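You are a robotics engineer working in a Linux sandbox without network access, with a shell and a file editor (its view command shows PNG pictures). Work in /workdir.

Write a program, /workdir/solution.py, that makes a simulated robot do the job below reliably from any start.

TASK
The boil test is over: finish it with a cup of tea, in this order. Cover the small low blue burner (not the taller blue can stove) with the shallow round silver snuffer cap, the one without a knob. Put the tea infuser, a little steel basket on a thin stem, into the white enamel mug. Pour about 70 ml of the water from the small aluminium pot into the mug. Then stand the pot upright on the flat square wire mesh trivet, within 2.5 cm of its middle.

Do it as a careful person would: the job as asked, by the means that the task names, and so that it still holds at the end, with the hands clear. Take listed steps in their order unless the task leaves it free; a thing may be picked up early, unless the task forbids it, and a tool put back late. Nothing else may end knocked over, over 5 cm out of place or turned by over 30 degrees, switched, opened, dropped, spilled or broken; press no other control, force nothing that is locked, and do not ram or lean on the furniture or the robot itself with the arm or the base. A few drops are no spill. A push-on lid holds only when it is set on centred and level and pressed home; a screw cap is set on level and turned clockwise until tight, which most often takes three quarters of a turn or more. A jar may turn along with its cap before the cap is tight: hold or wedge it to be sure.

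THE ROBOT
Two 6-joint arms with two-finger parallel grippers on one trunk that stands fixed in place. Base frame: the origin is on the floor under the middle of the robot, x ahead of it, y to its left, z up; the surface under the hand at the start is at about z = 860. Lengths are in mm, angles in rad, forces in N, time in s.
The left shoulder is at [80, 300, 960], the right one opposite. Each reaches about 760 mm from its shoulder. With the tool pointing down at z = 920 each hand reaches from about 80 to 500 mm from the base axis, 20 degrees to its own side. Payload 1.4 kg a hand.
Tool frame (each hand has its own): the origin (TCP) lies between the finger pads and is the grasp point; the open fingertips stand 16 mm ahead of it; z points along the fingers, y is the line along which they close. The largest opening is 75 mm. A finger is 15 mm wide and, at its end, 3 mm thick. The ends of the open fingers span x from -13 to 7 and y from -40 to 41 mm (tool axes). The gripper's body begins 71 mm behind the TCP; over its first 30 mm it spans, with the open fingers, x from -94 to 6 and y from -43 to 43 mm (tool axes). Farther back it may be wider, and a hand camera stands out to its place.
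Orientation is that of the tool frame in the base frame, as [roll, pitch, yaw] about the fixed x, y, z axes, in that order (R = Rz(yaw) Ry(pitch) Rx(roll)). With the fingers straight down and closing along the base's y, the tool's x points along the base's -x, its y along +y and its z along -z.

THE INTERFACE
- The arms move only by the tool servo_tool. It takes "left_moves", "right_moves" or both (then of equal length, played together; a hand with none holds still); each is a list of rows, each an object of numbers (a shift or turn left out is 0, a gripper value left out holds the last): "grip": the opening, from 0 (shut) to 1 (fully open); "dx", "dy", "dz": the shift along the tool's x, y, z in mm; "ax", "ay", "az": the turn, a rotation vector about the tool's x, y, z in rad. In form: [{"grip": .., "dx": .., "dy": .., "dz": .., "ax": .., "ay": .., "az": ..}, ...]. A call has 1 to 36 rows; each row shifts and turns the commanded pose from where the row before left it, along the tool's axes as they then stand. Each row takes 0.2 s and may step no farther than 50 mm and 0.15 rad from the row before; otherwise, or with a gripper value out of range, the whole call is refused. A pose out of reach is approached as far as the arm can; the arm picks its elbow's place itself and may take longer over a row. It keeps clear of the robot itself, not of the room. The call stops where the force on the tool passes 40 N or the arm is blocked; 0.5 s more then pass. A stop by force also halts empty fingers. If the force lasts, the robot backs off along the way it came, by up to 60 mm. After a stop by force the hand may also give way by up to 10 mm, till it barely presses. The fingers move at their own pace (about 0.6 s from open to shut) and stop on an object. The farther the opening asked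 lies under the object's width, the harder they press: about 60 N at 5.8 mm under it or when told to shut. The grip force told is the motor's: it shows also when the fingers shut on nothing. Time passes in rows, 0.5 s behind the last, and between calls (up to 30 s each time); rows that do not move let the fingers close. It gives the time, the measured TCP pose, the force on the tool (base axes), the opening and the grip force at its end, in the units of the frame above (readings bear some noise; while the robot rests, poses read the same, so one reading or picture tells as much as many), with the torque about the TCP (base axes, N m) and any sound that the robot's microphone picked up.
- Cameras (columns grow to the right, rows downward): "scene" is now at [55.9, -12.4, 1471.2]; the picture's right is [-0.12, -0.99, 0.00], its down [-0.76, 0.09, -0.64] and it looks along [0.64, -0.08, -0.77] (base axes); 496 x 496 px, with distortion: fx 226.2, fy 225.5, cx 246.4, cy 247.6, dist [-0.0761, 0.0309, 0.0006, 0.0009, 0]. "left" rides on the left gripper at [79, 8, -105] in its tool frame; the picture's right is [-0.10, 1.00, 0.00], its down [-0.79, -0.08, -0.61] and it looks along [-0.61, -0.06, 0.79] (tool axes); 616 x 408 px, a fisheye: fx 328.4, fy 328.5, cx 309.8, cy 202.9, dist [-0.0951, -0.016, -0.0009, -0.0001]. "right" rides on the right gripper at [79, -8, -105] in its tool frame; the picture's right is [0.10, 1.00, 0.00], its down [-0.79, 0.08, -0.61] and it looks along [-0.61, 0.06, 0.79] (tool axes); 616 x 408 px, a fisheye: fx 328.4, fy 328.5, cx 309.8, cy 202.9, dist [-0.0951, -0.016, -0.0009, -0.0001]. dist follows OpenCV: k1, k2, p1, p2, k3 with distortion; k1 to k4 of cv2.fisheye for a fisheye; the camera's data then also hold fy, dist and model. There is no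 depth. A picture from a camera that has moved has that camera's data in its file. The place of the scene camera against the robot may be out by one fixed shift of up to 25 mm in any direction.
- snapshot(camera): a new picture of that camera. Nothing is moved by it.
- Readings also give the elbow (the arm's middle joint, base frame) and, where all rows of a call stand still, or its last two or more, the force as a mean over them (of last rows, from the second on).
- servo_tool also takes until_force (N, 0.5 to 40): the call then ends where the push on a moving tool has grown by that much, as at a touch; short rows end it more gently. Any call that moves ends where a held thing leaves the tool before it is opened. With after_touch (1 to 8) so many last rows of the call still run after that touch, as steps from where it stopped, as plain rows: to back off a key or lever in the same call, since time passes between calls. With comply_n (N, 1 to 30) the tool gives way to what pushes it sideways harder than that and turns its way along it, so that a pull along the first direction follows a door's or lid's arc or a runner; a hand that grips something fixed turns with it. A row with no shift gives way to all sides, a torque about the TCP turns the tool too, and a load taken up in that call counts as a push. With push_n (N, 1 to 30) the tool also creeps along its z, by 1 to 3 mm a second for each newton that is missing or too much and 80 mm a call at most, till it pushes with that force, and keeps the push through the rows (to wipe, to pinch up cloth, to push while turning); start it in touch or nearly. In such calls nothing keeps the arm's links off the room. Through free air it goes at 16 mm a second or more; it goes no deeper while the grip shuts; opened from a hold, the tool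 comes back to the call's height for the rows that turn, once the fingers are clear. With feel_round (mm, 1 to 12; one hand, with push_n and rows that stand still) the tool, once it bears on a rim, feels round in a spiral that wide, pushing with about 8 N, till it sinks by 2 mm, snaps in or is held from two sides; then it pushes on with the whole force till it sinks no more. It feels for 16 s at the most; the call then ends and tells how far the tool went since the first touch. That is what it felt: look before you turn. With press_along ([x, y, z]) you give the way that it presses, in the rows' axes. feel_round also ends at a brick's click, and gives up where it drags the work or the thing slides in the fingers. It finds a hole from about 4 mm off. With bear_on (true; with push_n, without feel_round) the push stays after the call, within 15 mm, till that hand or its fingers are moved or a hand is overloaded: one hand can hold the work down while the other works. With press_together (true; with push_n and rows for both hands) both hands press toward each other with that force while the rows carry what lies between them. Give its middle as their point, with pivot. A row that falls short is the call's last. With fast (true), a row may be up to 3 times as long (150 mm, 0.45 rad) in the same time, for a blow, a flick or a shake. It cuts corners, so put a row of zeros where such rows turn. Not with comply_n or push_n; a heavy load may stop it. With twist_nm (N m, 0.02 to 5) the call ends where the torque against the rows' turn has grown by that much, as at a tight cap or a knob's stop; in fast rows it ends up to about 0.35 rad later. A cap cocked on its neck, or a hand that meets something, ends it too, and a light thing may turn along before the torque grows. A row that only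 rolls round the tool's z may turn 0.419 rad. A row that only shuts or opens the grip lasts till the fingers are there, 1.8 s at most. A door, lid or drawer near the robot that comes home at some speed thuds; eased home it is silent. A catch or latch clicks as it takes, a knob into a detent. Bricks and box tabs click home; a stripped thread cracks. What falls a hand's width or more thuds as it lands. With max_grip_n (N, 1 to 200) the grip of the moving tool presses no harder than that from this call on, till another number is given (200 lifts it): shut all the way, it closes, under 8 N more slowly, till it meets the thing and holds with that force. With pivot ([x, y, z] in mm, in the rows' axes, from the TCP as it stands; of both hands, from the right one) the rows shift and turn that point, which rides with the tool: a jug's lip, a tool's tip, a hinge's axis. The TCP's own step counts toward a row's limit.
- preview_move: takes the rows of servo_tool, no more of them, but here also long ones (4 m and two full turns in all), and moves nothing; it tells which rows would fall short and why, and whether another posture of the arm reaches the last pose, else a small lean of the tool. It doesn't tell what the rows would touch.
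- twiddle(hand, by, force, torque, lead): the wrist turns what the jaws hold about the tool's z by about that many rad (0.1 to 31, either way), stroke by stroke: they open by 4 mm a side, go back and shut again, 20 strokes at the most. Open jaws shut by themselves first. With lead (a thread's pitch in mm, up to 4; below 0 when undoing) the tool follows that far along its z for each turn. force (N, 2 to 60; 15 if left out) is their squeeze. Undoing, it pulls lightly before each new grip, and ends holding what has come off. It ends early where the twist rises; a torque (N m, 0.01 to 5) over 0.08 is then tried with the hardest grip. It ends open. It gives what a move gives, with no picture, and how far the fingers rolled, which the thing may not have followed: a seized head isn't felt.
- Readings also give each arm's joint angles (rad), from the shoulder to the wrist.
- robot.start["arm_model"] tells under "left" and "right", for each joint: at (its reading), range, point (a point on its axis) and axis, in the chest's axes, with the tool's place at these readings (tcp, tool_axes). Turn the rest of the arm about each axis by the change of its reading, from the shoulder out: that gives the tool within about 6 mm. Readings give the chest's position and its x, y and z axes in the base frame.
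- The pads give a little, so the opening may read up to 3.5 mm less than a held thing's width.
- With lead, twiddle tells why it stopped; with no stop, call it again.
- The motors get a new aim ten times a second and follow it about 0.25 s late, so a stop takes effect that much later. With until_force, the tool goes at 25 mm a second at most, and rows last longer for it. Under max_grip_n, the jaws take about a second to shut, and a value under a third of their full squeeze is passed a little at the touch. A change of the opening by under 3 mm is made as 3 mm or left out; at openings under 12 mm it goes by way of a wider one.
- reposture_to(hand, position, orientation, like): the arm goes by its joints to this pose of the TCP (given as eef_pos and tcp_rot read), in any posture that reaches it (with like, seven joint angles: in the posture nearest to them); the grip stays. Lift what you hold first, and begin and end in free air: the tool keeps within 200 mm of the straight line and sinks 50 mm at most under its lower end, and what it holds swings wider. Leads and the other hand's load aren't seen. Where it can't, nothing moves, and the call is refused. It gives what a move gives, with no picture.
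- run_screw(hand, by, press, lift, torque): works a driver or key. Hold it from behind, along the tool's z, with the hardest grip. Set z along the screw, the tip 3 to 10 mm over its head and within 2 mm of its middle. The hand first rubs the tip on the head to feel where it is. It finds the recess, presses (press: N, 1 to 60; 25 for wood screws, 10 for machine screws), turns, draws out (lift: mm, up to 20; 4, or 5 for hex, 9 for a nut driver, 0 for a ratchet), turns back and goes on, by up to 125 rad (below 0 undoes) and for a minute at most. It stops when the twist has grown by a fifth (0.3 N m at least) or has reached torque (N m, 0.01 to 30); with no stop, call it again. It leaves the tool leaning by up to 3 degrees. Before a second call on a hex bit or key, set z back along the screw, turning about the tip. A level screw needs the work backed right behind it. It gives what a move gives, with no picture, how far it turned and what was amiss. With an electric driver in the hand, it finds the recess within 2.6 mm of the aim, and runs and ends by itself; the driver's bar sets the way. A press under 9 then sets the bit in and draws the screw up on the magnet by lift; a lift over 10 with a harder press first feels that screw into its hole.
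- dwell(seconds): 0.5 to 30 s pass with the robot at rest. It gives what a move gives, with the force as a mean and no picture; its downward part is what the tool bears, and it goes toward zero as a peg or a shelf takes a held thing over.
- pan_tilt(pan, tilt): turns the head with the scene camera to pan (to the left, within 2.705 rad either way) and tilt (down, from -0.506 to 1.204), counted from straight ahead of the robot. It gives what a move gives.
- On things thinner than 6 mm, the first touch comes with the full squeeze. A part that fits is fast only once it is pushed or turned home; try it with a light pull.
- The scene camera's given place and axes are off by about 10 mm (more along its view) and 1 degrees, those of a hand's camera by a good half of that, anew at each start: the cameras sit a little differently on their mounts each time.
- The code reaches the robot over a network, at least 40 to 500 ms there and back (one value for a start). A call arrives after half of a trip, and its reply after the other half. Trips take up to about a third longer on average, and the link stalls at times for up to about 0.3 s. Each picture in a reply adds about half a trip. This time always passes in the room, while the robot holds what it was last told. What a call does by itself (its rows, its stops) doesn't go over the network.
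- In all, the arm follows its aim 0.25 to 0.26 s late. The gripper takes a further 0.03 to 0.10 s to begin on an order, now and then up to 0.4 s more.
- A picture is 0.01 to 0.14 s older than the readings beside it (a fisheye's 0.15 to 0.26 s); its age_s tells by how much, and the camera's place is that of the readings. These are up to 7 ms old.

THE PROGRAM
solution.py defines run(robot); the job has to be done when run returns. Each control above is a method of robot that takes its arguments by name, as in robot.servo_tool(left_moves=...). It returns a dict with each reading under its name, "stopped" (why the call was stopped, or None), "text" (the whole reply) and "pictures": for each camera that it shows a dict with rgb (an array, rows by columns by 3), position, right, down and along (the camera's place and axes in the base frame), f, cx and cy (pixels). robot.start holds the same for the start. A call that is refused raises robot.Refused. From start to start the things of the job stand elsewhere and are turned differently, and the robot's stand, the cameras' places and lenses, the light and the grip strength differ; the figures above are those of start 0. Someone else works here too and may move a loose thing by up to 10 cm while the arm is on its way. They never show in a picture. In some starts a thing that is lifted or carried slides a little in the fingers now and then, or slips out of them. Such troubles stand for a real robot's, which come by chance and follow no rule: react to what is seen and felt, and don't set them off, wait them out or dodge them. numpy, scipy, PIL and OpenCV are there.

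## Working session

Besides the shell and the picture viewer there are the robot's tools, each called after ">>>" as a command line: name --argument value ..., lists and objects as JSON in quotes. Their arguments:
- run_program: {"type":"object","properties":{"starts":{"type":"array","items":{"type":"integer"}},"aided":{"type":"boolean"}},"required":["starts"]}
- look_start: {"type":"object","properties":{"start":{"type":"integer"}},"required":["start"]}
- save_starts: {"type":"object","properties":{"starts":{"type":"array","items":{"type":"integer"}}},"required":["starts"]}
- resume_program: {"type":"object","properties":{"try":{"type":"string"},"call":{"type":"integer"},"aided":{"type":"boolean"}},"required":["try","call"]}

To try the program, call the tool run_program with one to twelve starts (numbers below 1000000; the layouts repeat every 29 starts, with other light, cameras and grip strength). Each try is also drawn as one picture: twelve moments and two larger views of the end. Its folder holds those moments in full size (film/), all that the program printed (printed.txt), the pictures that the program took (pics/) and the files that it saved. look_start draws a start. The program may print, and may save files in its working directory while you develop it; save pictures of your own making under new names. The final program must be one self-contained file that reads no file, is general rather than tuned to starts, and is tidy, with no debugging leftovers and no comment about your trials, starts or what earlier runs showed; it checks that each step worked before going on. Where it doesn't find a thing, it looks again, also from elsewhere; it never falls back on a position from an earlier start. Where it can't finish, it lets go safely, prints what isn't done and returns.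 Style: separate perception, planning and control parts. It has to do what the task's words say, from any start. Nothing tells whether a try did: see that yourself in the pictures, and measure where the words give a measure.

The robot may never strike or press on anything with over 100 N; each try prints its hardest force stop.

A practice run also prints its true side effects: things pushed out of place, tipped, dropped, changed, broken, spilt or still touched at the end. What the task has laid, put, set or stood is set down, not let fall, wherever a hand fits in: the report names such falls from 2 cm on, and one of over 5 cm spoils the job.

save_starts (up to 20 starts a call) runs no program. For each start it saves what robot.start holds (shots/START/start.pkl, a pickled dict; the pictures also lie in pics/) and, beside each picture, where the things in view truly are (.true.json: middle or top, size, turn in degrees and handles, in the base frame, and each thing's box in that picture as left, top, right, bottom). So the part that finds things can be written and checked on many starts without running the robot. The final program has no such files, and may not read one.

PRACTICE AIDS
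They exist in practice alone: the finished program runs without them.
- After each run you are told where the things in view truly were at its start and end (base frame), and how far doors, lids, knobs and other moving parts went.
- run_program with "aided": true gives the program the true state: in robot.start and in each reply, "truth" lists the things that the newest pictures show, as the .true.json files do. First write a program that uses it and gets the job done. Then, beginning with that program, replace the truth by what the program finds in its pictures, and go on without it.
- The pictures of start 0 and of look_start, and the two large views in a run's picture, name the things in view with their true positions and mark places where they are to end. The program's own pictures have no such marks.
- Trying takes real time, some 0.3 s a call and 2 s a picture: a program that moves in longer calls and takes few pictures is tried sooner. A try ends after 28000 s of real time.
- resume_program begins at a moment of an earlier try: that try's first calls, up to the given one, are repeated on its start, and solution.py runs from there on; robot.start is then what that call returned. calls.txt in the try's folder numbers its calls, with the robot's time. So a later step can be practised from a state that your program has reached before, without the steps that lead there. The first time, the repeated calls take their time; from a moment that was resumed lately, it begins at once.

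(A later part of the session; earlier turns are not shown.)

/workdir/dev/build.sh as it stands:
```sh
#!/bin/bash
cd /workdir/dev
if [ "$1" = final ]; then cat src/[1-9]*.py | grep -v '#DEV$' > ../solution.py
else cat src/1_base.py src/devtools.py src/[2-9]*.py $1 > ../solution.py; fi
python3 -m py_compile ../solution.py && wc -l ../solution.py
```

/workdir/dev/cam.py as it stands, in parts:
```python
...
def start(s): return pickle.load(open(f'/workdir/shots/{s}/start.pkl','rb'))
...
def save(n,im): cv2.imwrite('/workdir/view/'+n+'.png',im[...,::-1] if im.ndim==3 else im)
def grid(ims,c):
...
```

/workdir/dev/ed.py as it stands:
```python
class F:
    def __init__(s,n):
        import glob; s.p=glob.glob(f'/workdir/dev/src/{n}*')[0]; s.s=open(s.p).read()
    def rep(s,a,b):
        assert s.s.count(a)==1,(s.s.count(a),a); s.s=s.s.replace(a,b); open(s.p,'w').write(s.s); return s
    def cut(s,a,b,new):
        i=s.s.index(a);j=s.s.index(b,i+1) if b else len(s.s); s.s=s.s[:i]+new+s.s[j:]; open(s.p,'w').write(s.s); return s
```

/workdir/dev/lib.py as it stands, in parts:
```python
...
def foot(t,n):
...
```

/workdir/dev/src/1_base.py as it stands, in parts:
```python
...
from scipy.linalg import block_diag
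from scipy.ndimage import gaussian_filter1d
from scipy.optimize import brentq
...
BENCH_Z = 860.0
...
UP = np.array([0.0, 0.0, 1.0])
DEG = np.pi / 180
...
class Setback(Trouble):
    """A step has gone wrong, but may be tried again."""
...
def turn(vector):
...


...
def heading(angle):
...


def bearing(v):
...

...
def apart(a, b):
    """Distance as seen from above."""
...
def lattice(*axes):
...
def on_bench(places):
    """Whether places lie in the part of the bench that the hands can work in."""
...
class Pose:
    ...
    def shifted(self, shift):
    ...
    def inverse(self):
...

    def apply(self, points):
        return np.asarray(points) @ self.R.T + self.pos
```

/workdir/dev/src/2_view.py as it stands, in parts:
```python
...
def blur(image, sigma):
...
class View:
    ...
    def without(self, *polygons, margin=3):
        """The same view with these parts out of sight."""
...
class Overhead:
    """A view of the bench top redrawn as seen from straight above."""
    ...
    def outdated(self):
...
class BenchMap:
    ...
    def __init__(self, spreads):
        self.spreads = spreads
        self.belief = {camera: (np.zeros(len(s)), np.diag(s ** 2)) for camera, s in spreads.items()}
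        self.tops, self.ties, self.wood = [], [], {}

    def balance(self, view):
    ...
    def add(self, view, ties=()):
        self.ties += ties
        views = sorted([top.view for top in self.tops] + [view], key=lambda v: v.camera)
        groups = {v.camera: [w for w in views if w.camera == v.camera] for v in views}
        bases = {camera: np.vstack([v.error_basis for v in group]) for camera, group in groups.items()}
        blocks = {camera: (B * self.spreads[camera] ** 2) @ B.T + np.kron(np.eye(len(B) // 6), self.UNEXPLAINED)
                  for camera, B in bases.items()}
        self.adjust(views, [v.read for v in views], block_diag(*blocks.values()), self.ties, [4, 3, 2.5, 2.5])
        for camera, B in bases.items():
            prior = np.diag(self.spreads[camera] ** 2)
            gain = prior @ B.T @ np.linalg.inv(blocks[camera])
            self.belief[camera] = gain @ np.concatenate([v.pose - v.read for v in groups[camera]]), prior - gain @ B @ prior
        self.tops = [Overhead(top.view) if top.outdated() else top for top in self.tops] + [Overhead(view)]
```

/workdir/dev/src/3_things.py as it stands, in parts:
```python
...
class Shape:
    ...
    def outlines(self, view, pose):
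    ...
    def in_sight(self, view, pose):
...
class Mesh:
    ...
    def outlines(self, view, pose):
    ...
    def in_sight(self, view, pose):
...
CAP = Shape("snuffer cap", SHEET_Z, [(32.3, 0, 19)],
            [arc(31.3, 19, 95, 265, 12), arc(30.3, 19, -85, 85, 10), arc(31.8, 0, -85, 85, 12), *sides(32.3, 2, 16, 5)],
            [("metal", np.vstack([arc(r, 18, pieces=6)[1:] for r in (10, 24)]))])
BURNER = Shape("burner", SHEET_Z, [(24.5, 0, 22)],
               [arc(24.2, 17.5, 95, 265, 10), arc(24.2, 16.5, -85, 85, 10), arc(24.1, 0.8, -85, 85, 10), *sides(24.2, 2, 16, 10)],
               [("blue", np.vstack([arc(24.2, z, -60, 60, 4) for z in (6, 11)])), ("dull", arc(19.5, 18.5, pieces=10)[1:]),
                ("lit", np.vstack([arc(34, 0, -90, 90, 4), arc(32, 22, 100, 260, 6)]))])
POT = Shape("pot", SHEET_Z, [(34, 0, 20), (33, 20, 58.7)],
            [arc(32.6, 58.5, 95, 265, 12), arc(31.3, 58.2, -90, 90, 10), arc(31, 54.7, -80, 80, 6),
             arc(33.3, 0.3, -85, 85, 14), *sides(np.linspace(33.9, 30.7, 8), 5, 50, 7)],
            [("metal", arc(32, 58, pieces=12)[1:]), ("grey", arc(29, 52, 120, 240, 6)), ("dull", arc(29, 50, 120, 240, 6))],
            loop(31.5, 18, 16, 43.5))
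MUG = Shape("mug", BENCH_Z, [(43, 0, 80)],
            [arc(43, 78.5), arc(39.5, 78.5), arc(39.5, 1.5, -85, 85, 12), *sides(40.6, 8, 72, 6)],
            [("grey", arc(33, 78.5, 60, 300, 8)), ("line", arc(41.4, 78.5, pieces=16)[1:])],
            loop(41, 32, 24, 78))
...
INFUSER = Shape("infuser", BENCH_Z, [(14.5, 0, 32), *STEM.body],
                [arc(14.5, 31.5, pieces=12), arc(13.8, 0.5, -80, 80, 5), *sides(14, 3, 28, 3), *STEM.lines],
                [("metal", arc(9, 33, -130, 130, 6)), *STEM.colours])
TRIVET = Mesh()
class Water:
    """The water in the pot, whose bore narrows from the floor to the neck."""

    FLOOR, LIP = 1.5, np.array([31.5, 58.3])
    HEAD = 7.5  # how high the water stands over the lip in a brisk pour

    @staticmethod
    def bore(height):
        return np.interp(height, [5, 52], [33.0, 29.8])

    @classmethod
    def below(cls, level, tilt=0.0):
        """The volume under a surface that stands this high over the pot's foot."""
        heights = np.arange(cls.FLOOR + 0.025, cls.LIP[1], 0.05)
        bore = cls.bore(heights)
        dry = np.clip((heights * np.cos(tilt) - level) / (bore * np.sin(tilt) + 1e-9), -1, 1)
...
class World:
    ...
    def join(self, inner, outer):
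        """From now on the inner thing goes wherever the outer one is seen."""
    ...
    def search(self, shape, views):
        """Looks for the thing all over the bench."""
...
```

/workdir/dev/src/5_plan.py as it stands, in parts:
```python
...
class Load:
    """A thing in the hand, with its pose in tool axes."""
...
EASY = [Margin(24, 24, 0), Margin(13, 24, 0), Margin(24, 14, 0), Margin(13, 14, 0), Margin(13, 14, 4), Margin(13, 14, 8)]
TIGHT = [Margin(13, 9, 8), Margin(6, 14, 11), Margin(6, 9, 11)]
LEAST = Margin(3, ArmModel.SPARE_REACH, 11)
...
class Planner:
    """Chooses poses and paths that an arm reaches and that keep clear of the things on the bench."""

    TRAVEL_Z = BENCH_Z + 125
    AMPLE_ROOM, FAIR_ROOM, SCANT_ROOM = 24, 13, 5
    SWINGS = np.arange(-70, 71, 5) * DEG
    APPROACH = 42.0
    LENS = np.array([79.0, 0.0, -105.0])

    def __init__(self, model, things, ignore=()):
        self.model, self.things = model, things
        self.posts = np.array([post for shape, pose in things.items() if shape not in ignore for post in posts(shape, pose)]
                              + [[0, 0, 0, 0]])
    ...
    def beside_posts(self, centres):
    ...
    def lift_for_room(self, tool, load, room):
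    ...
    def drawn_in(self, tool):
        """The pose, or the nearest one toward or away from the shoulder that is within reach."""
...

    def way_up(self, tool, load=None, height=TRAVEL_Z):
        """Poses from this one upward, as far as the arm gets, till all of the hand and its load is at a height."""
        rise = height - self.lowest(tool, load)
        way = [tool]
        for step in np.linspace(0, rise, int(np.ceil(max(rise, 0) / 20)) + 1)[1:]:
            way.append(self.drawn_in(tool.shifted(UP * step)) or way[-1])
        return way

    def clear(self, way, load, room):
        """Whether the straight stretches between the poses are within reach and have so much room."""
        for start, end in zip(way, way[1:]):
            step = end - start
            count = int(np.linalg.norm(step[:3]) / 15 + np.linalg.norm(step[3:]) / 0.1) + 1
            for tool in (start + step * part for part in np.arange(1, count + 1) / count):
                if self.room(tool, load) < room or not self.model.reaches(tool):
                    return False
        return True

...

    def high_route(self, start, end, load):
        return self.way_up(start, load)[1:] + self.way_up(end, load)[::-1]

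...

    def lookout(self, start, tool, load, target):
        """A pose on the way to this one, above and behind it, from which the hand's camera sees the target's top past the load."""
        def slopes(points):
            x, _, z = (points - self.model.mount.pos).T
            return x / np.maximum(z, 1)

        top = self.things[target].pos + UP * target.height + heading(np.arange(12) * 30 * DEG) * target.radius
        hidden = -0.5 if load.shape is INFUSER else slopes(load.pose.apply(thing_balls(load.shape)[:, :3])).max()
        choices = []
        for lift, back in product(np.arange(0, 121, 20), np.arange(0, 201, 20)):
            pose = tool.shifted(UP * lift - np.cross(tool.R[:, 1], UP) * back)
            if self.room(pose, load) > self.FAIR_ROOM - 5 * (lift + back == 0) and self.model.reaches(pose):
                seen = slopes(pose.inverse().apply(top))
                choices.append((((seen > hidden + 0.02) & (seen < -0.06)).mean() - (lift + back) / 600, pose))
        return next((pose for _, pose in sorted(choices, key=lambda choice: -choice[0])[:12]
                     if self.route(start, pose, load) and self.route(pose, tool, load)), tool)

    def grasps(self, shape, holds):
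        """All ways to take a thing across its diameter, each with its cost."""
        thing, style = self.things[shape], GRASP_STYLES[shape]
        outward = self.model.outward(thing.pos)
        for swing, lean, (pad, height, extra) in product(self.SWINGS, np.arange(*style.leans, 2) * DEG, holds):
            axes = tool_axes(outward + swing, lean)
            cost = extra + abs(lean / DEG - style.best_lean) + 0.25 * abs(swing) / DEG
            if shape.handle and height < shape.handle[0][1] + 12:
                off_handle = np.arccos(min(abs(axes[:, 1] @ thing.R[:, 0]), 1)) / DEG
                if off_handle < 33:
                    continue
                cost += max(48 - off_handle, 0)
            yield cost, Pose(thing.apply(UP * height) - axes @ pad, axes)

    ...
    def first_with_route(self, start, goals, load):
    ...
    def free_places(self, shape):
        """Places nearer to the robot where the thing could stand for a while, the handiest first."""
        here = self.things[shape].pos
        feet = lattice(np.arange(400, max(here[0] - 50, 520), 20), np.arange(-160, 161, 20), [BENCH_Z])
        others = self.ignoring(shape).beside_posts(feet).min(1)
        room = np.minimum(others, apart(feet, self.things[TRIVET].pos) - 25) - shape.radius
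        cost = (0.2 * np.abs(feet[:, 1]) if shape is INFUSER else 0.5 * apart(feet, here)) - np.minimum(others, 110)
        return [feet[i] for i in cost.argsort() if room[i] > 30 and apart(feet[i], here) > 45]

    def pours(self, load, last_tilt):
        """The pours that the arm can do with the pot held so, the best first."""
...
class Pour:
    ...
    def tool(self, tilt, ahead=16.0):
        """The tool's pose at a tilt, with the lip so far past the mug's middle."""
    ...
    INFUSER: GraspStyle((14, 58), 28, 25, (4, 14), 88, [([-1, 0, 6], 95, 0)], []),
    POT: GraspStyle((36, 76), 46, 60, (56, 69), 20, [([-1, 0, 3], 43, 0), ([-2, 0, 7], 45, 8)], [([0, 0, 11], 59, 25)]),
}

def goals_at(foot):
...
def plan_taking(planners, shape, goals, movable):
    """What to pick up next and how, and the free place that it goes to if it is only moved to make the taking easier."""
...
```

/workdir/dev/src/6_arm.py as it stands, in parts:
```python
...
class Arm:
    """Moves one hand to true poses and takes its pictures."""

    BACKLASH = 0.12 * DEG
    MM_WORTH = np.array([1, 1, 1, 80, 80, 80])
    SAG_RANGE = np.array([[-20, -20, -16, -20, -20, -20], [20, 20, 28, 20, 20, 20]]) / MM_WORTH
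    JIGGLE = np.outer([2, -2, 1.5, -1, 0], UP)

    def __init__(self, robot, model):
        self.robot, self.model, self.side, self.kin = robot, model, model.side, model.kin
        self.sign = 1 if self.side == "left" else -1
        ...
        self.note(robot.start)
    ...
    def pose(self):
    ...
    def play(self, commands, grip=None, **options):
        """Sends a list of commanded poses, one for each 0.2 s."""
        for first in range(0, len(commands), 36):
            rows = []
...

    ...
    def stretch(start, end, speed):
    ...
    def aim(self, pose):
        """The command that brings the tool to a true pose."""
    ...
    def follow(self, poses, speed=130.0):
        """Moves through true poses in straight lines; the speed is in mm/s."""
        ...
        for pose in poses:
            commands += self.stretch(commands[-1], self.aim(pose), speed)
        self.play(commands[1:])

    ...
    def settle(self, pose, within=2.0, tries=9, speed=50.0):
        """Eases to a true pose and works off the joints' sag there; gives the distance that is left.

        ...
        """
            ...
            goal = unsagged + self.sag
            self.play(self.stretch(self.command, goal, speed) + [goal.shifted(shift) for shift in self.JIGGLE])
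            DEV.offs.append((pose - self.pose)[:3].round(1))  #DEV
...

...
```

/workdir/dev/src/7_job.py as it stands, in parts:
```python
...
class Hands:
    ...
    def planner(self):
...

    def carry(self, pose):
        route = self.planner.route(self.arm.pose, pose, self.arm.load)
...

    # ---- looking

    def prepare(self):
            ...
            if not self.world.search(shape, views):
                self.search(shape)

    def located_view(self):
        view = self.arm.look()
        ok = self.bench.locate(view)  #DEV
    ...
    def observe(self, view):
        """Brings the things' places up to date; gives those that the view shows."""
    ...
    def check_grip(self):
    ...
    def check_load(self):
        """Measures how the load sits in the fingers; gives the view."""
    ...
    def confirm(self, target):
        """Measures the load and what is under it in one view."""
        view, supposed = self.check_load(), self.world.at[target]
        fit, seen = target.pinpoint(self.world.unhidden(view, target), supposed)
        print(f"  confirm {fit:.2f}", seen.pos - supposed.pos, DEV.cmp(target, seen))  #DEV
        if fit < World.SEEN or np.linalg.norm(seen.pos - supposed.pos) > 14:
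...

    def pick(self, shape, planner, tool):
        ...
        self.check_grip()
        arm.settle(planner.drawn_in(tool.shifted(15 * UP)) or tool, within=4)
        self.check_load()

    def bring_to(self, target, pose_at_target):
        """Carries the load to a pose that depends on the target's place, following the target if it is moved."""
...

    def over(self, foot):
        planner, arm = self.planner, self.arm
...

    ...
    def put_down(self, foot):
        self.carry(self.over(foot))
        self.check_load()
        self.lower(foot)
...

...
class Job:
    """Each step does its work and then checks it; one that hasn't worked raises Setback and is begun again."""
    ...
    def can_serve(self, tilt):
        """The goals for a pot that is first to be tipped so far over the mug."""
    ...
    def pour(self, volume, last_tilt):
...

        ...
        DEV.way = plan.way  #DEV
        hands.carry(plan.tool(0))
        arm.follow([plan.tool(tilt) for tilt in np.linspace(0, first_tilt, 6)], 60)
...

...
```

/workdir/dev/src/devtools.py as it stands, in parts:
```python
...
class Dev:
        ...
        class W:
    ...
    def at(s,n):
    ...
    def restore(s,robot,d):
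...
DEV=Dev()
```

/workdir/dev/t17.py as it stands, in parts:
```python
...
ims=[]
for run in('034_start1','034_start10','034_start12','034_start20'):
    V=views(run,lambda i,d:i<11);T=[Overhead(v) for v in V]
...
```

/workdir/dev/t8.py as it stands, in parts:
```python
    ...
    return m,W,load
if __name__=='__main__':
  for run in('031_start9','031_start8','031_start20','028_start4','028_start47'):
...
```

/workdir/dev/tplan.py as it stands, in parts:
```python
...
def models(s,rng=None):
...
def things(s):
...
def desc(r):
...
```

View /workdir/view/a.png

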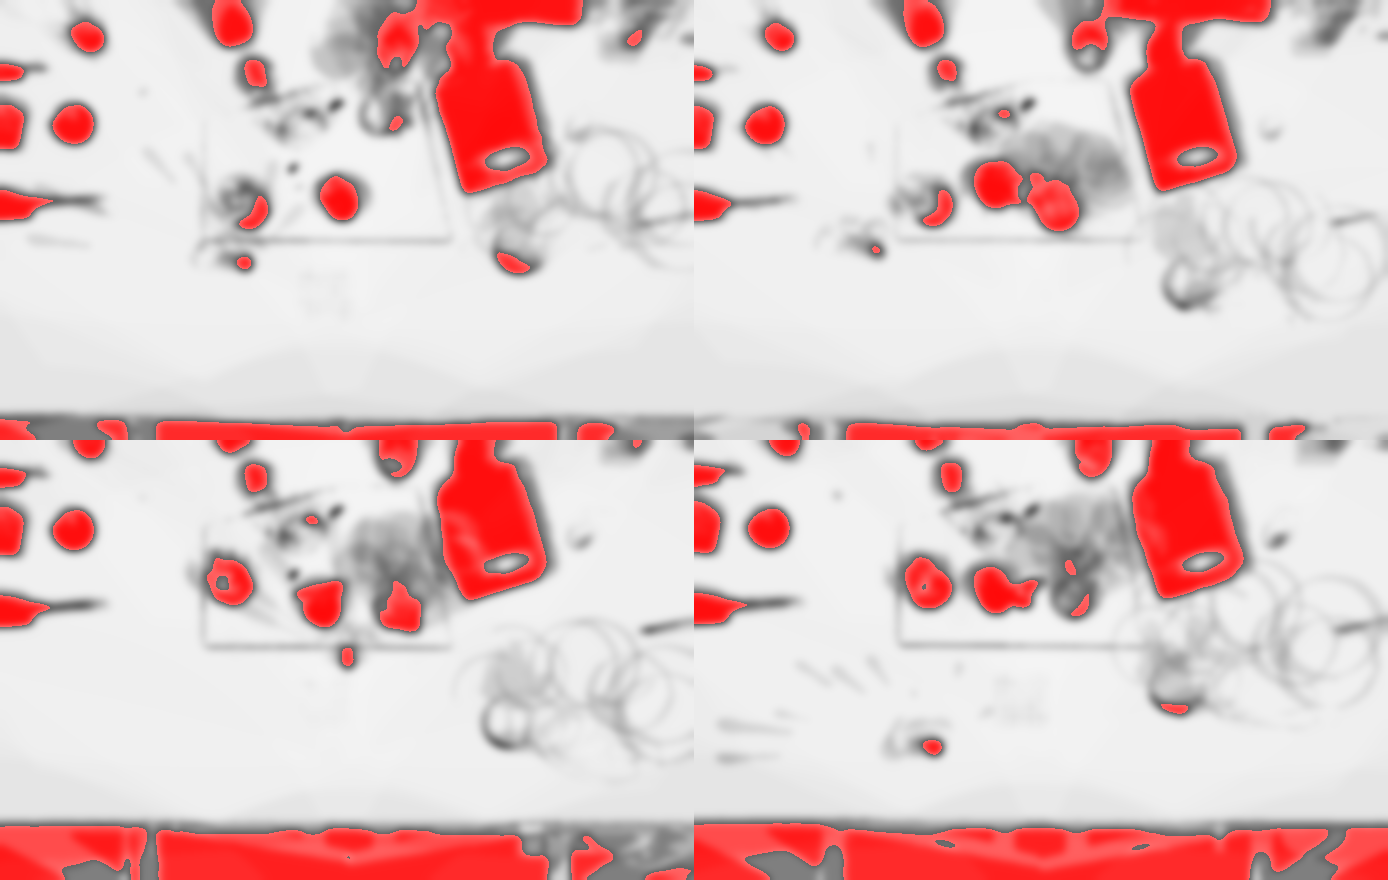

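```bash
cd /workdir/dev; cp -r src old/src_034; python3 - <<'E'
from ed import F
F(1).rep("from scipy.ndimage import gaussian_filter1d","from scipy.ndimage import gaussian_filter1d, maximum_filter1d")
F(1).rep('''    def apply(self, points):
        return np.asarray(points) @ self.R.T + self.pos
''','''    def apply(self, points):
        return np.asarray(points) @ self.R.T + self.pos

    def steps_to(self, end, length):
        """Poses along the straight way to another, no more than a length apart; a turn counts as its arc at 300 mm."""
        way = end - self
        count = int(max(np.linalg.norm(way[:3]), 300 * np.linalg.norm(way[3:])) / length) + 1
        return [self + way * part for part in np.arange(1, count + 1) / count]
''')
F(2).rep('''        self.tops, self.ties, self.wood = [], [], {}
''','''        self.tops, self.ties, self.wood, self.clutter = [], [], {}, np.zeros((0, 3))
''')
F(2).rep('''        self.tops = [Overhead(top.view) if top.outdated() else top for top in self.tops] + [Overhead(view)]
''','''        self.tops = [Overhead(top.view) if top.outdated() else top for top in self.tops] + [Overhead(view)]

    def note_clutter(self, things):
        """Notes the places, other than those of the job's things, that few views show as bare."""
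        bare = blur((sum(top.flat for top in self.tops) + 0.5) / (sum(top.usable for top in self.tops) + 1), 4)
        places = Overhead.GRID[::8, ::8][bare[::8, ::8] < 0.4]
        unknown = np.all([apart(places, pose.pos) > shape.radius + 35 for shape, pose in things.items()], axis=0)
        self.clutter = places[on_bench(places) & unknown]

    def off_clutter(self, places):
        return apart(places[:, None], self.clutter).min(1, initial=np.inf)
''')
f=F(5)
f.rep('''    TRAVEL_Z = BENCH_Z + 125
''','''    CARRY_Z, TRAVEL_Z = BENCH_Z + 28, BENCH_Z + 125
''')
f.cut('    def clear(self, way, load, room):','    def high_route','''    def skim(self, start, end, load, height, bow):
        """The risk and the poses of a way, bowed to one side, on which the load keeps a height and hops over what it meets."""
        step, aside = end - start, heading(bearing(end.pos - start.pos) + np.pi / 2)
        count = int(np.hypot(apart(start.pos, end.pos), 2.2 * bow) / 14 + np.linalg.norm(step[3:]) / 0.2) + 2
        way = [(start + step * part).shifted(aside * bow * np.sin(np.pi * part)) for part in np.linspace(0, 1, count)]
        feet = np.array([tool.apply(load.pose.pos) for tool in way])
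        way = [tool.shifted(UP * (height - foot[2])) for tool, foot in zip(way, feet)]
        over_clutter = self.model.bench.off_clutter(feet) < load.shape.radius + 20
        lifts = maximum_filter1d(np.maximum([self.lift_for_room(tool, load, self.AMPLE_ROOM) for tool in way], 22 * over_clutter), 3)
        return (10 + lifts + 60 * (lifts > 0)).sum(), [tool.shifted(UP * lift) for tool, lift in zip(way, lifts)]

    def route(self, start, end, load):
        """A way to carry a load without tipping it: low over the bench, and round things rather than over them."""
        at_ends = min(self.room(start, load), self.room(end, load)) - 1
        bows = [bow for bow in (0, 40, -40, 80, -80, 130, -130) if abs(bow) <= 0.7 * apart(start.pos, end.pos)]
        for height in np.linspace(self.CARRY_Z, self.TRAVEL_Z, 3):
            ways = sorted((self.skim(start, end, load, height, bow) for bow in bows), key=lambda one: one[0])
            for room, (_, way) in product((self.FAIR_ROOM, self.SCANT_ROOM), ways[:4]):
                way = [self.drawn_in(tool) for last, goal in zip([start] + way, way + [end]) for tool in last.steps_to(goal, 15.5)]
                if all(tool and self.room(tool, load) >= min(room, at_ends) for tool in way):
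                    return way
        return None

''')
f.cut('    def lookout(','    def grasps(','')
f.rep('''        room = np.minimum(others, apart(feet, self.things[TRIVET].pos) - 25) - shape.radius
''','''        room = np.min([others, apart(feet, self.things[TRIVET].pos) - 25, self.model.bench.off_clutter(feet)], 0) - shape.radius
''')
f.rep("[([0, 0, 11], 59, 25)]),","\n                    [([0, 0, 11], 59, 25), ([0, 0, 19], 59, 45), ([0, 0, 26], 59, 70)]),").rep("45, 8)], \n","45, 8)],\n")
f.rep("60, (56, 69), 20","60, (52, 69), 20")
f.rep("def way_up(self, tool, load=None, height=TRAVEL_Z):","def way_up(self, tool, load=None):").rep("its load is at a height.","its load is over all the things.").rep("rise = height - self.lowest","rise = self.TRAVEL_Z - self.lowest")
f=F(6)
f.cut("    @staticmethod\n    def stretch","    def aim","")
f.rep("self.stretch(commands[-1], self.aim(pose), speed)","commands[-1].steps_to(self.aim(pose), self.ROW_TIME * speed)")
f.rep("self.stretch(self.command, goal, speed)","self.command.steps_to(goal, self.ROW_TIME * speed)")
f.rep("    BACKLASH = 0.12 * DEG\n","    ROW_TIME = 0.2\n    BACKLASH = 0.12 * DEG\n").rep("one for each 0.2 s","one for each row")
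f=F(7)
f.cut("    def carry(self, pose):","    # ---- looking",'''    def route_to(self, pose):
        route = self.planner.route(self.arm.pose, pose, self.arm.load)
        if route is None:
            raise Setback(f"there is no clear way for the {self.arm.load.shape.name}")
        return route

    def carry(self, route):
        self.arm.follow(route, 85)
        self.check_grip()

''')
f.rep('''                self.search(shape)

    def located_view''','''                self.search(shape)
        self.bench.note_clutter(self.world.at)

    def located_view''')
f.cut("    def bring_to(","    def over(",'''    def lookout(self, route, view, target):
        """How many poses along a route the hand's camera sees the target past the load, from close by; 0 if it never does."""
        arm, place = self.arm, self.world.at[target]
        view = view.without(*arm.load.shape.outlines(view, arm.pose @ arm.load.pose))
        gaps = np.array([apart(tool.pos, place.pos) for tool in route]) - target.radius - arm.load.shape.radius
        sights = np.array([target.in_sight(view, arm.pose @ tool.inverse() @ place) for tool in route])
        worth = np.where((gaps > 30) & (sights > 0.65), np.minimum(sights, 0.85) - np.abs(gaps - 60) / 1000, 0)
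        return np.r_[0, worth].argmax()

    def bring_to(self, target, pose_at_target):
        """Carries the load to a pose that depends on the target's place, following the target if it is moved."""
        view = self.check_load()
        for _ in range(4):
            supposed, route = self.world.at[target], self.route_to(pose_at_target())
            halt = self.lookout(route, view, target)
            print("  route", halt, len(route))  #DEV
            for leg in filter(None, (route[:halt], route[halt:])):
                self.carry(leg)
                self.arm.settle(leg[-1], within=3)
                view = self.check_load()
                if target not in self.observe(view) and self.world.in_sight(target, view) > 0.7:
                    raise Setback(f"the {target.name} isn't where it was")
                if apart(self.world.at[target].pos, supposed.pos) > 10:
                    break
            else:
                return
        raise Setback(f"the {target.name} doesn't stay in its place")

''')
f.rep('''or tool, within=4)
        self.check_load()
''','''or tool, within=4)
''')
f.rep('''        self.carry(self.over(foot))
''','''        self.check_load()
        self.carry(self.route_to(self.over(foot)))
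''')
f.rep("hands.carry(plan.tool(0))","hands.carry(hands.route_to(plan.tool(0)))")
E
cat > tplan2.py <<'E'
from t8 import *
def scale(W):
    g=lattice(np.arange(-85,86,12),np.arange(-60,61,12),[0])@turn(UP*16*DEG).T
    return W[TRIVET].pos+[241,-237,0]+g
def plan(M,W,S,goals,mov,im,first=None):
    o=[]
    for left in(2,1,0):
        try: taken,(p,t),foot=plan_taking([Planner(m,W) for m in M],S,goals,[*mov,S] if left else [])
        except Trouble: return o+['NONE']
        load=Load(taken,t.inverse()@W[taken]);o.append((f'shift {taken.name[:3]} {foot[:2].astype(int)} ' if foot is not None else '')+desc((p,t)))
        st=p.drawn_in(t.shifted(15*UP)) or t
        def draw(r):
            if r is None: o.append('NOROUTE');return
            for q in r:
                f=q.apply(load.pose.pos);h=np.clip((f[2]-888)/60,0,1);cv2.circle(im,px(f),2,(int(255*h),int(160*(1-h)),0),-1)
        if foot is None and first: e=first(p,load);draw(p.route(st,e,load));st=e
        g=goals if foot is None else goals_at(foot)
        e=next(filter(None,(p.first_with_route(st,g(p,load,mg),load) for mg in EASY+TIGHT+[LEAST])),None)
        draw(e and p.route(st,e,load))
        if foot is None: return o
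        W[taken]=Pose(foot,W[taken].R)
px=lambda f:(int((330-f[1])*.42),int((860-f[0])*.42))
if __name__=='__main__':
  ims=[]
  for s in map(int,sys.argv[2:]):
    M=models(s);W=things(s);out=[];t0=time.time();M[0].bench.clutter=scale(W)
    if s==1: M[0].bench.belief=restore('034_start1',185)[0][0].bench.belief;W[POT]=W[POT].shifted([3,-2,0])
    im=np.full((235,310,3),255,np.uint8);cv2.putText(im,str(s),(4,14),0,.5,(0,0,0))
    for S,p in W.items(): cv2.circle(im,px(p.pos),int(S.radius*.42),(0,0,255),1)
    for c in M[0].bench.clutter: cv2.circle(im,px(c),1,(0,0,0),-1)
    out+=plan(M,W,CAP,goals_at(W[BURNER].pos+8*UP),[INFUSER],im);W[CAP]=W[BURNER].shifted(8*UP);t1=time.time()
    out+=plan(M,W,INFUSER,goals_at(W[MUG].pos+[-14,0,4]),[],im);W[INFUSER]=W[MUG].shifted([-14,0,4]);t2=time.time()
    J=Job.__new__(Job);J.at=W
    out+=plan(M,W,POT,J.can_serve(80*DEG),[],im,lambda p,l:next(p.pours(l,80*DEG)).tool(0))
    print(s,' | '.join(out).replace(', ',','),np.diff([t0,t1,t2,time.time()]).round().astype(int));ims.append(im)
  save(sys.argv[1],grid(ims,5))
E
(python3 tplan2.py a $(seq 0 14) > /tmp/a.txt 2>&1 & python3 tplan2.py b $(seq 15 28) > /tmp/b.txt 2>&1; wait); cat /tmp/a.txt /tmp/b.txt
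```

```text
0 r l52 s0 (13,14,22) | r l50 s0 (24,24,22) | r l46 s-15 (24,24,4) [4 0 0]
1 shift inf [400   0] l l28 s0 (24,24,0) | l l44 s0 (24,24,6) | r l34 s0 (24,24,6) | shift pot [700 -80] r l72 s0 (13,14,96) | r l58 s0 (24,24,12) [6 0 3]
2 l l48 s-25 (24,24,16) | l l54 s0 (13,14,26) | r l54 s0 (24,24,8) [0 2 0]
3 l l48 s0 (24,24,10) | r l28 s0 (24,24,0) | r l62 s20 (24,24,39) [1 0 0]
4 l l44 s0 (24,24,6) | r l40 s0 (24,24,12) | shift pot [ 660 -100] r l64 s0 (24,24,43) | r l54 s35 (24,24,24) [1 0 2]
5 l l50 s0 (24,24,12) | r l28 s0 (24,24,0) | r l48 s0 (24,24,2) [0 0 0]
6 l l52 s0 (13,14,14) | r l32 s0 (24,24,4) | r l46 s10 (24,24,7) [3 0 0]
7 l l46 s0 (24,24,8) | r l32 s0 (24,24,4) | r l62 s25 (24,24,30) [0 0 0]
8 l l46 s0 (24,24,8) | l l54 s0 (13,14,26) | shift pot [ 700 -120] r l70 s0 (24,24,69) | r l56 s-15 (24,24,14) [0 1 2]
9 l l48 s-10 (24,24,12) | r l44 s0 (24,24,16) | shift pot [ 700 -120] r l70 s0 (24,24,94) | r l60 s-30 (24,24,27) [1 0 1]
10 l l46 s20 (13,24,13) | shift inf [400   0] l l28 s0 (24,24,0) | r l28 s0 (24,24,0) | r l46 s0 (24,24,0) [2 2 0]
11 l l52 s-10 (13,24,16) | r l44 s0 (24,24,16) | shift pot [680  20] l l68 s0 (24,24,67) | l l64 s-35 (13,14,35) [1 0 4]
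12 l l52 s0 (13,14,22) | r l48 s0 (24,24,20) | r l54 s0 (24,24,8) [2 0 0]
13 l l52 s0 (13,14,14) | r l36 s0 (24,24,8) | r l46 s0 (24,24,0) [2 0 0]
14 l l46 s0 (13,24,8) | r l32 s0 (24,24,4) | r l52 s0 (24,24,6) [1 0 0]
15 l l42 s10 (24,24,6) | r l50 s0 (24,24,22) | r l52 s-5 (24,24,7) [0 0 0]
16 l l52 s-51 (13,24,34) | l l52 s0 (24,24,24) | r l60 s0 (24,24,22) [1 0 0]
17 l l40 s10 (24,24,4) | l l56 s0 (24,24,28) | shift pot [680 -40] r l70 s0 (24,24,94) | r l56 s0 (24,24,10) [0 0 3]
18 shift inf [400   0] l l38 s0 (24,24,10) | l l52 s0 (13,24,22) | r l30 s0 (24,24,2) | r l54 s0 (24,24,8) [4 0 0]
19 l l50 s35 (24,24,21) | r l56 s0 (24,24,28) | r l60 s0 (24,24,14) [1 0 0]
20 l l50 s0 (13,14,12) | r l46 s0 (24,24,18) | r l64 s-30 (13,14,46) [2 0 2]
21 l l50 s5 (24,24,13) | r l52 s0 (24,24,24) | r l62 s-25 (24,24,39) [0 0 0]
22 l l44 s-20 (24,24,11) | l l38 s0 (24,24,10) | l l64 s-5 (13,24,33) [1 0 1]
23 l l52 s10 (13,24,24) | r l44 s0 (24,24,16) | r l46 s-5 (24,24,9) [1 0 0]
24 l l50 s-20 (24,14,25) | l l44 s0 (24,24,16) | l l62 s-15 (24,24,28) [2 0 1]
25 l l52 s5 (13,24,23) | shift inf [400   0] l l28 s0 (24,24,0) | r l30 s0 (24,24,2) | r l58 s0 (24,24,12) [1 2 0]
26 shift snu [660 140] l l54 s0 (13,14,36) | l l48 s0 (24,24,10) | r l30 s0 (24,24,2) | r l46 s0 (24,24,0) [6 0 0]
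27 l l48 s0 (24,24,10) | r l28 s0 (24,24,0) | l l62 s0 (24,24,24) [0 0 1]
28 r l48 s0 (24,24,10) | r l28 s0 (24,24,0) | r l64 s25 (13,24,45) [0 0 1]
```

View /workdir/view/a.png

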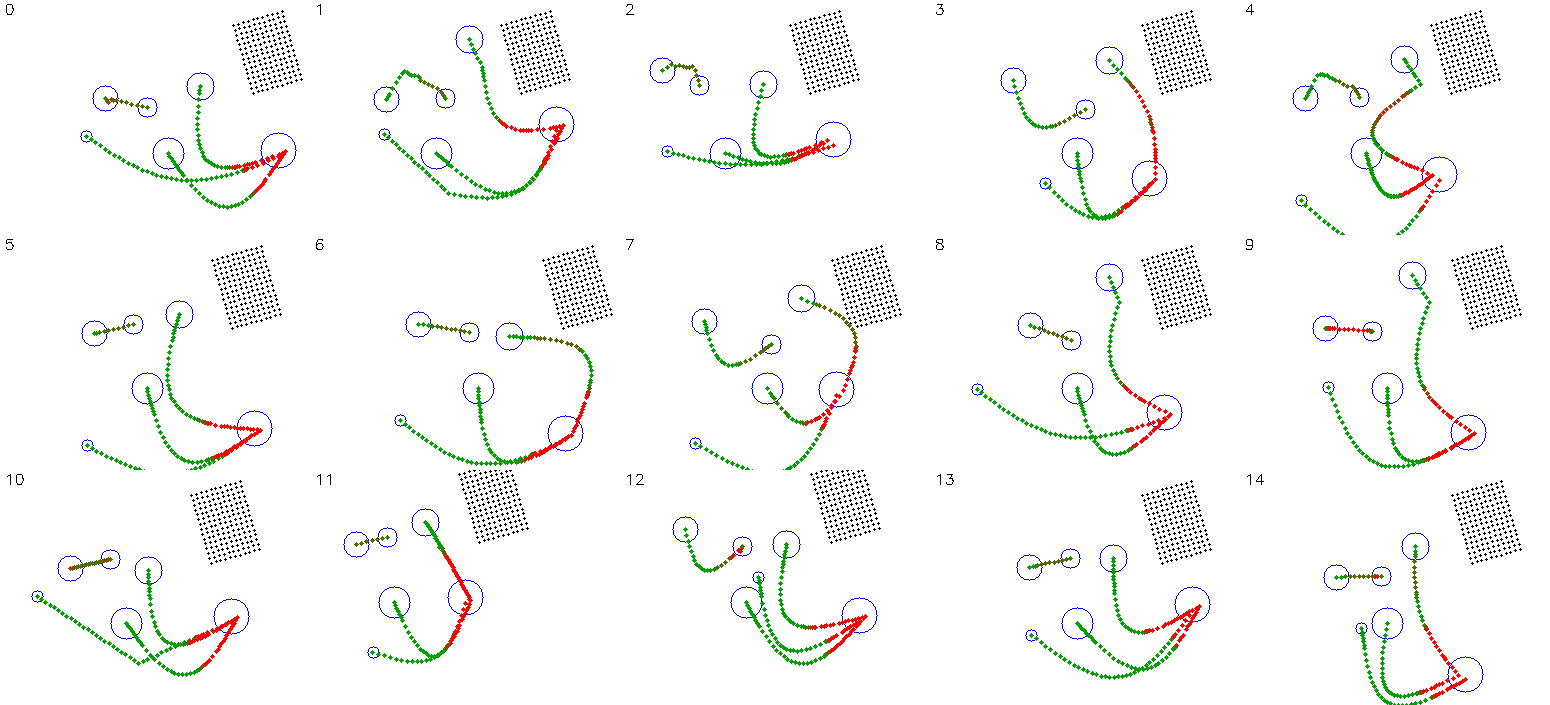

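```bash
cd /workdir/dev; python3 - <<'E'
from ed import F
f=F(5)
f.rep('''        return (10 + lifts + 60 * (lifts > 0)).sum(), [tool.shifted(UP * lift) for tool, lift in zip(way, lifts)]
''','''        astray = (feet[:, 0] < self.NEAREST_X) | (feet[:, 0] > feet[[0, -1], 0].max() + 10)
        risk = 45 + lifts + 50 * (lifts > 0) + 100 * (astray | over_clutter)
        return risk.sum(), [tool.shifted(UP * lift) for tool, lift in zip(way, lifts)]
''')
f.rep('''    AMPLE_ROOM, FAIR''','''    NEAREST_X = 400  # things are kept well back from the bench's front edge
    AMPLE_ROOM, FAIR''').rep("np.arange(400, max(","np.arange(self.NEAREST_X, max(")
E
(python3 tplan2.py a $(seq 0 14) > /tmp/a.txt 2>&1 & python3 tplan2.py b $(seq 15 28) > /tmp/b.txt 2>&1; wait); cat /tmp/a.txt /tmp/b.txt | grep -i "NO\|err"; python3 -c "
import cv2,numpy as np
a=np.vstack([cv2.imread(f'/workdir/view/{n}.png') for n in 'ab']);cv2.imwrite('/workdir/view/a.png',cv2.resize(a,None,fx=.75,fy=.75,interpolation=cv2.INTER_AREA))"
```

```text
(no output)
```

View /workdir/view/a.png

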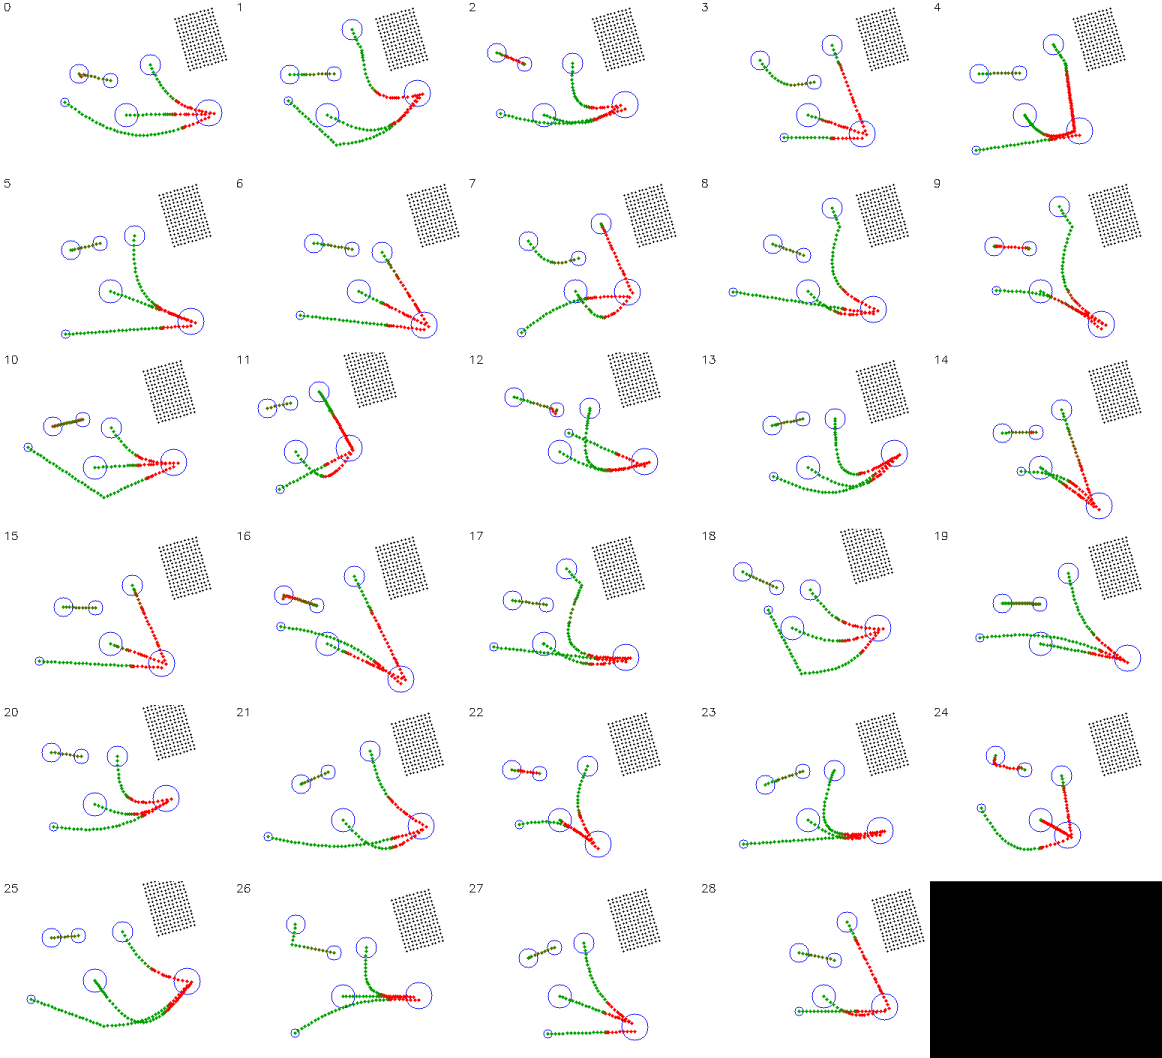

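```bash
cd /workdir/dev; python3 - <<'E'
from ed import F
f=F(5)
f.rep("risk = 45 + lifts + 50 * (lifts > 0) + 100 * (astray | over_clutter)","risk = 25 + 20 * (lifts > 0) + lifts ** 2 / 25 + 200 * (astray | over_clutter)")
f.rep("(0, 40, -40, 80, -80, 130, -130) if abs(bow) <= 0.7 *","(0, 40, -40, 80, -80, 130, -130) if abs(bow) <= 0.8 *")
E
(python3 tplan2.py a $(seq 0 14) > /tmp/a.txt 2>&1 & python3 tplan2.py b $(seq 15 28) > /tmp/b.txt 2>&1; wait); cat /tmp/a.txt /tmp/b.txt | grep -i "NO\|err"; python3 -c "
import cv2,numpy as np
a=np.vstack([cv2.imread(f'/workdir/view/{n}.png') for n in 'ab']);cv2.imwrite('/workdir/view/a.png',cv2.resize(a,None,fx=.75,fy=.75,interpolation=cv2.INTER_AREA))"; ./build.sh
```

```text
1923 ../solution.py
```

View /workdir/view/a.png

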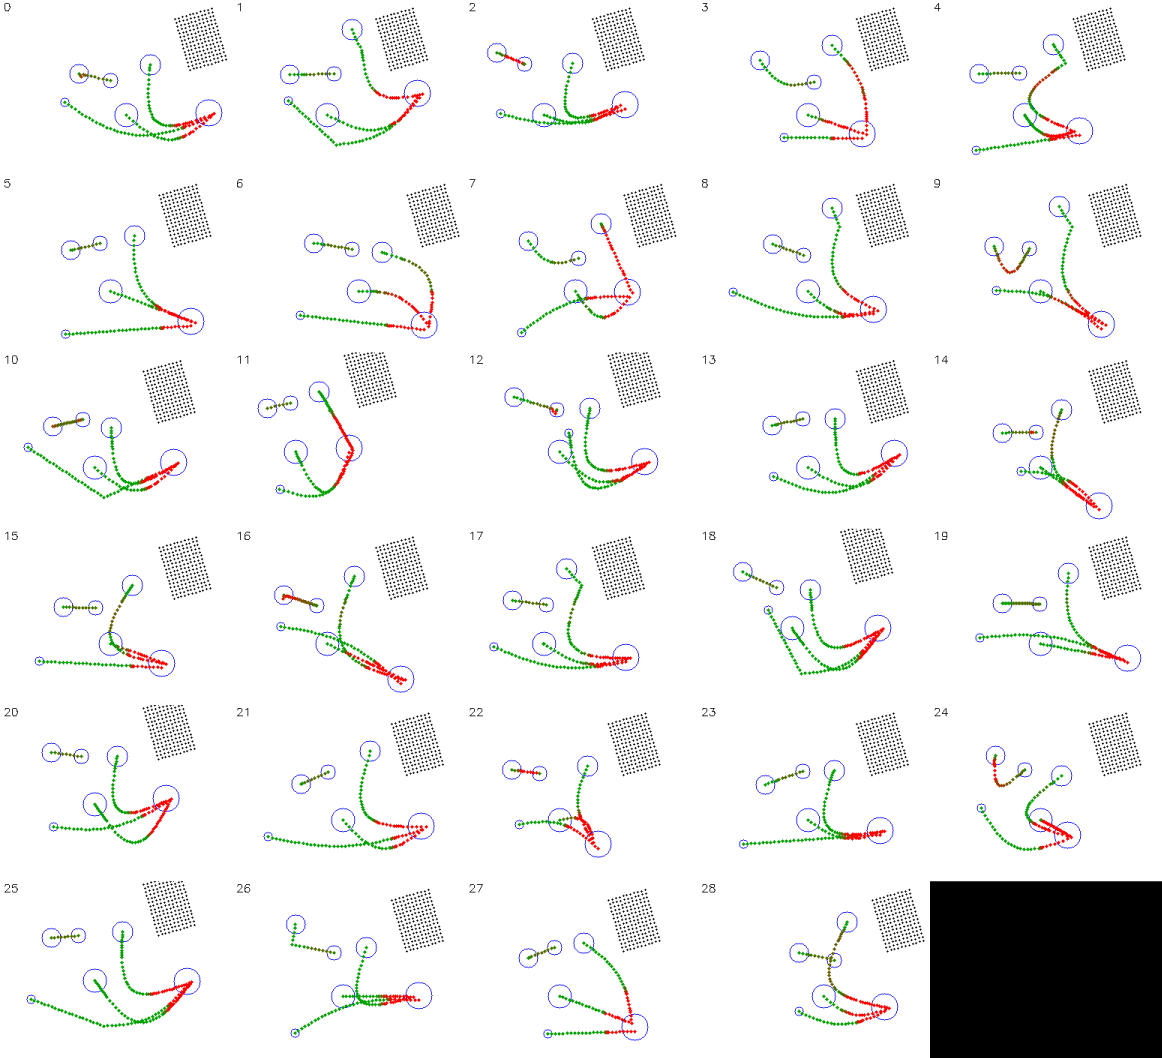

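```bash
cd /workdir/dev; python3 - <<'E'
from ed import F
f=F(5)
f.rep("        astray = (","        over_things = self.beside_posts(feet).min(1) < load.shape.radius + 10\n        astray = (")
f.rep("(astray | over_clutter)","(astray | over_clutter | over_things)")
E
python3 tplan2.py a 28 4 15 16 24 2>&1; ./build.sh
```

```text
28 r l48 s0 (24,24,10) | r l28 s0 (24,24,0) | r l64 s25 (13,24,45) [0 0 1]
4 l l44 s0 (24,24,6) | r l40 s0 (24,24,12) | shift pot [ 660 -100] r l64 s0 (24,24,43) | r l54 s35 (24,24,24) [0 0 2]
15 l l42 s10 (24,24,6) | r l50 s0 (24,24,22) | r l52 s-5 (24,24,7) [0 0 0]
16 l l52 s-51 (13,24,34) | l l52 s0 (24,24,24) | r l60 s0 (24,24,22) [1 0 1]
24 l l50 s-20 (24,14,25) | l l44 s0 (24,24,16) | l l62 s-15 (24,24,28) [1 0 1]
1924 ../solution.py
```

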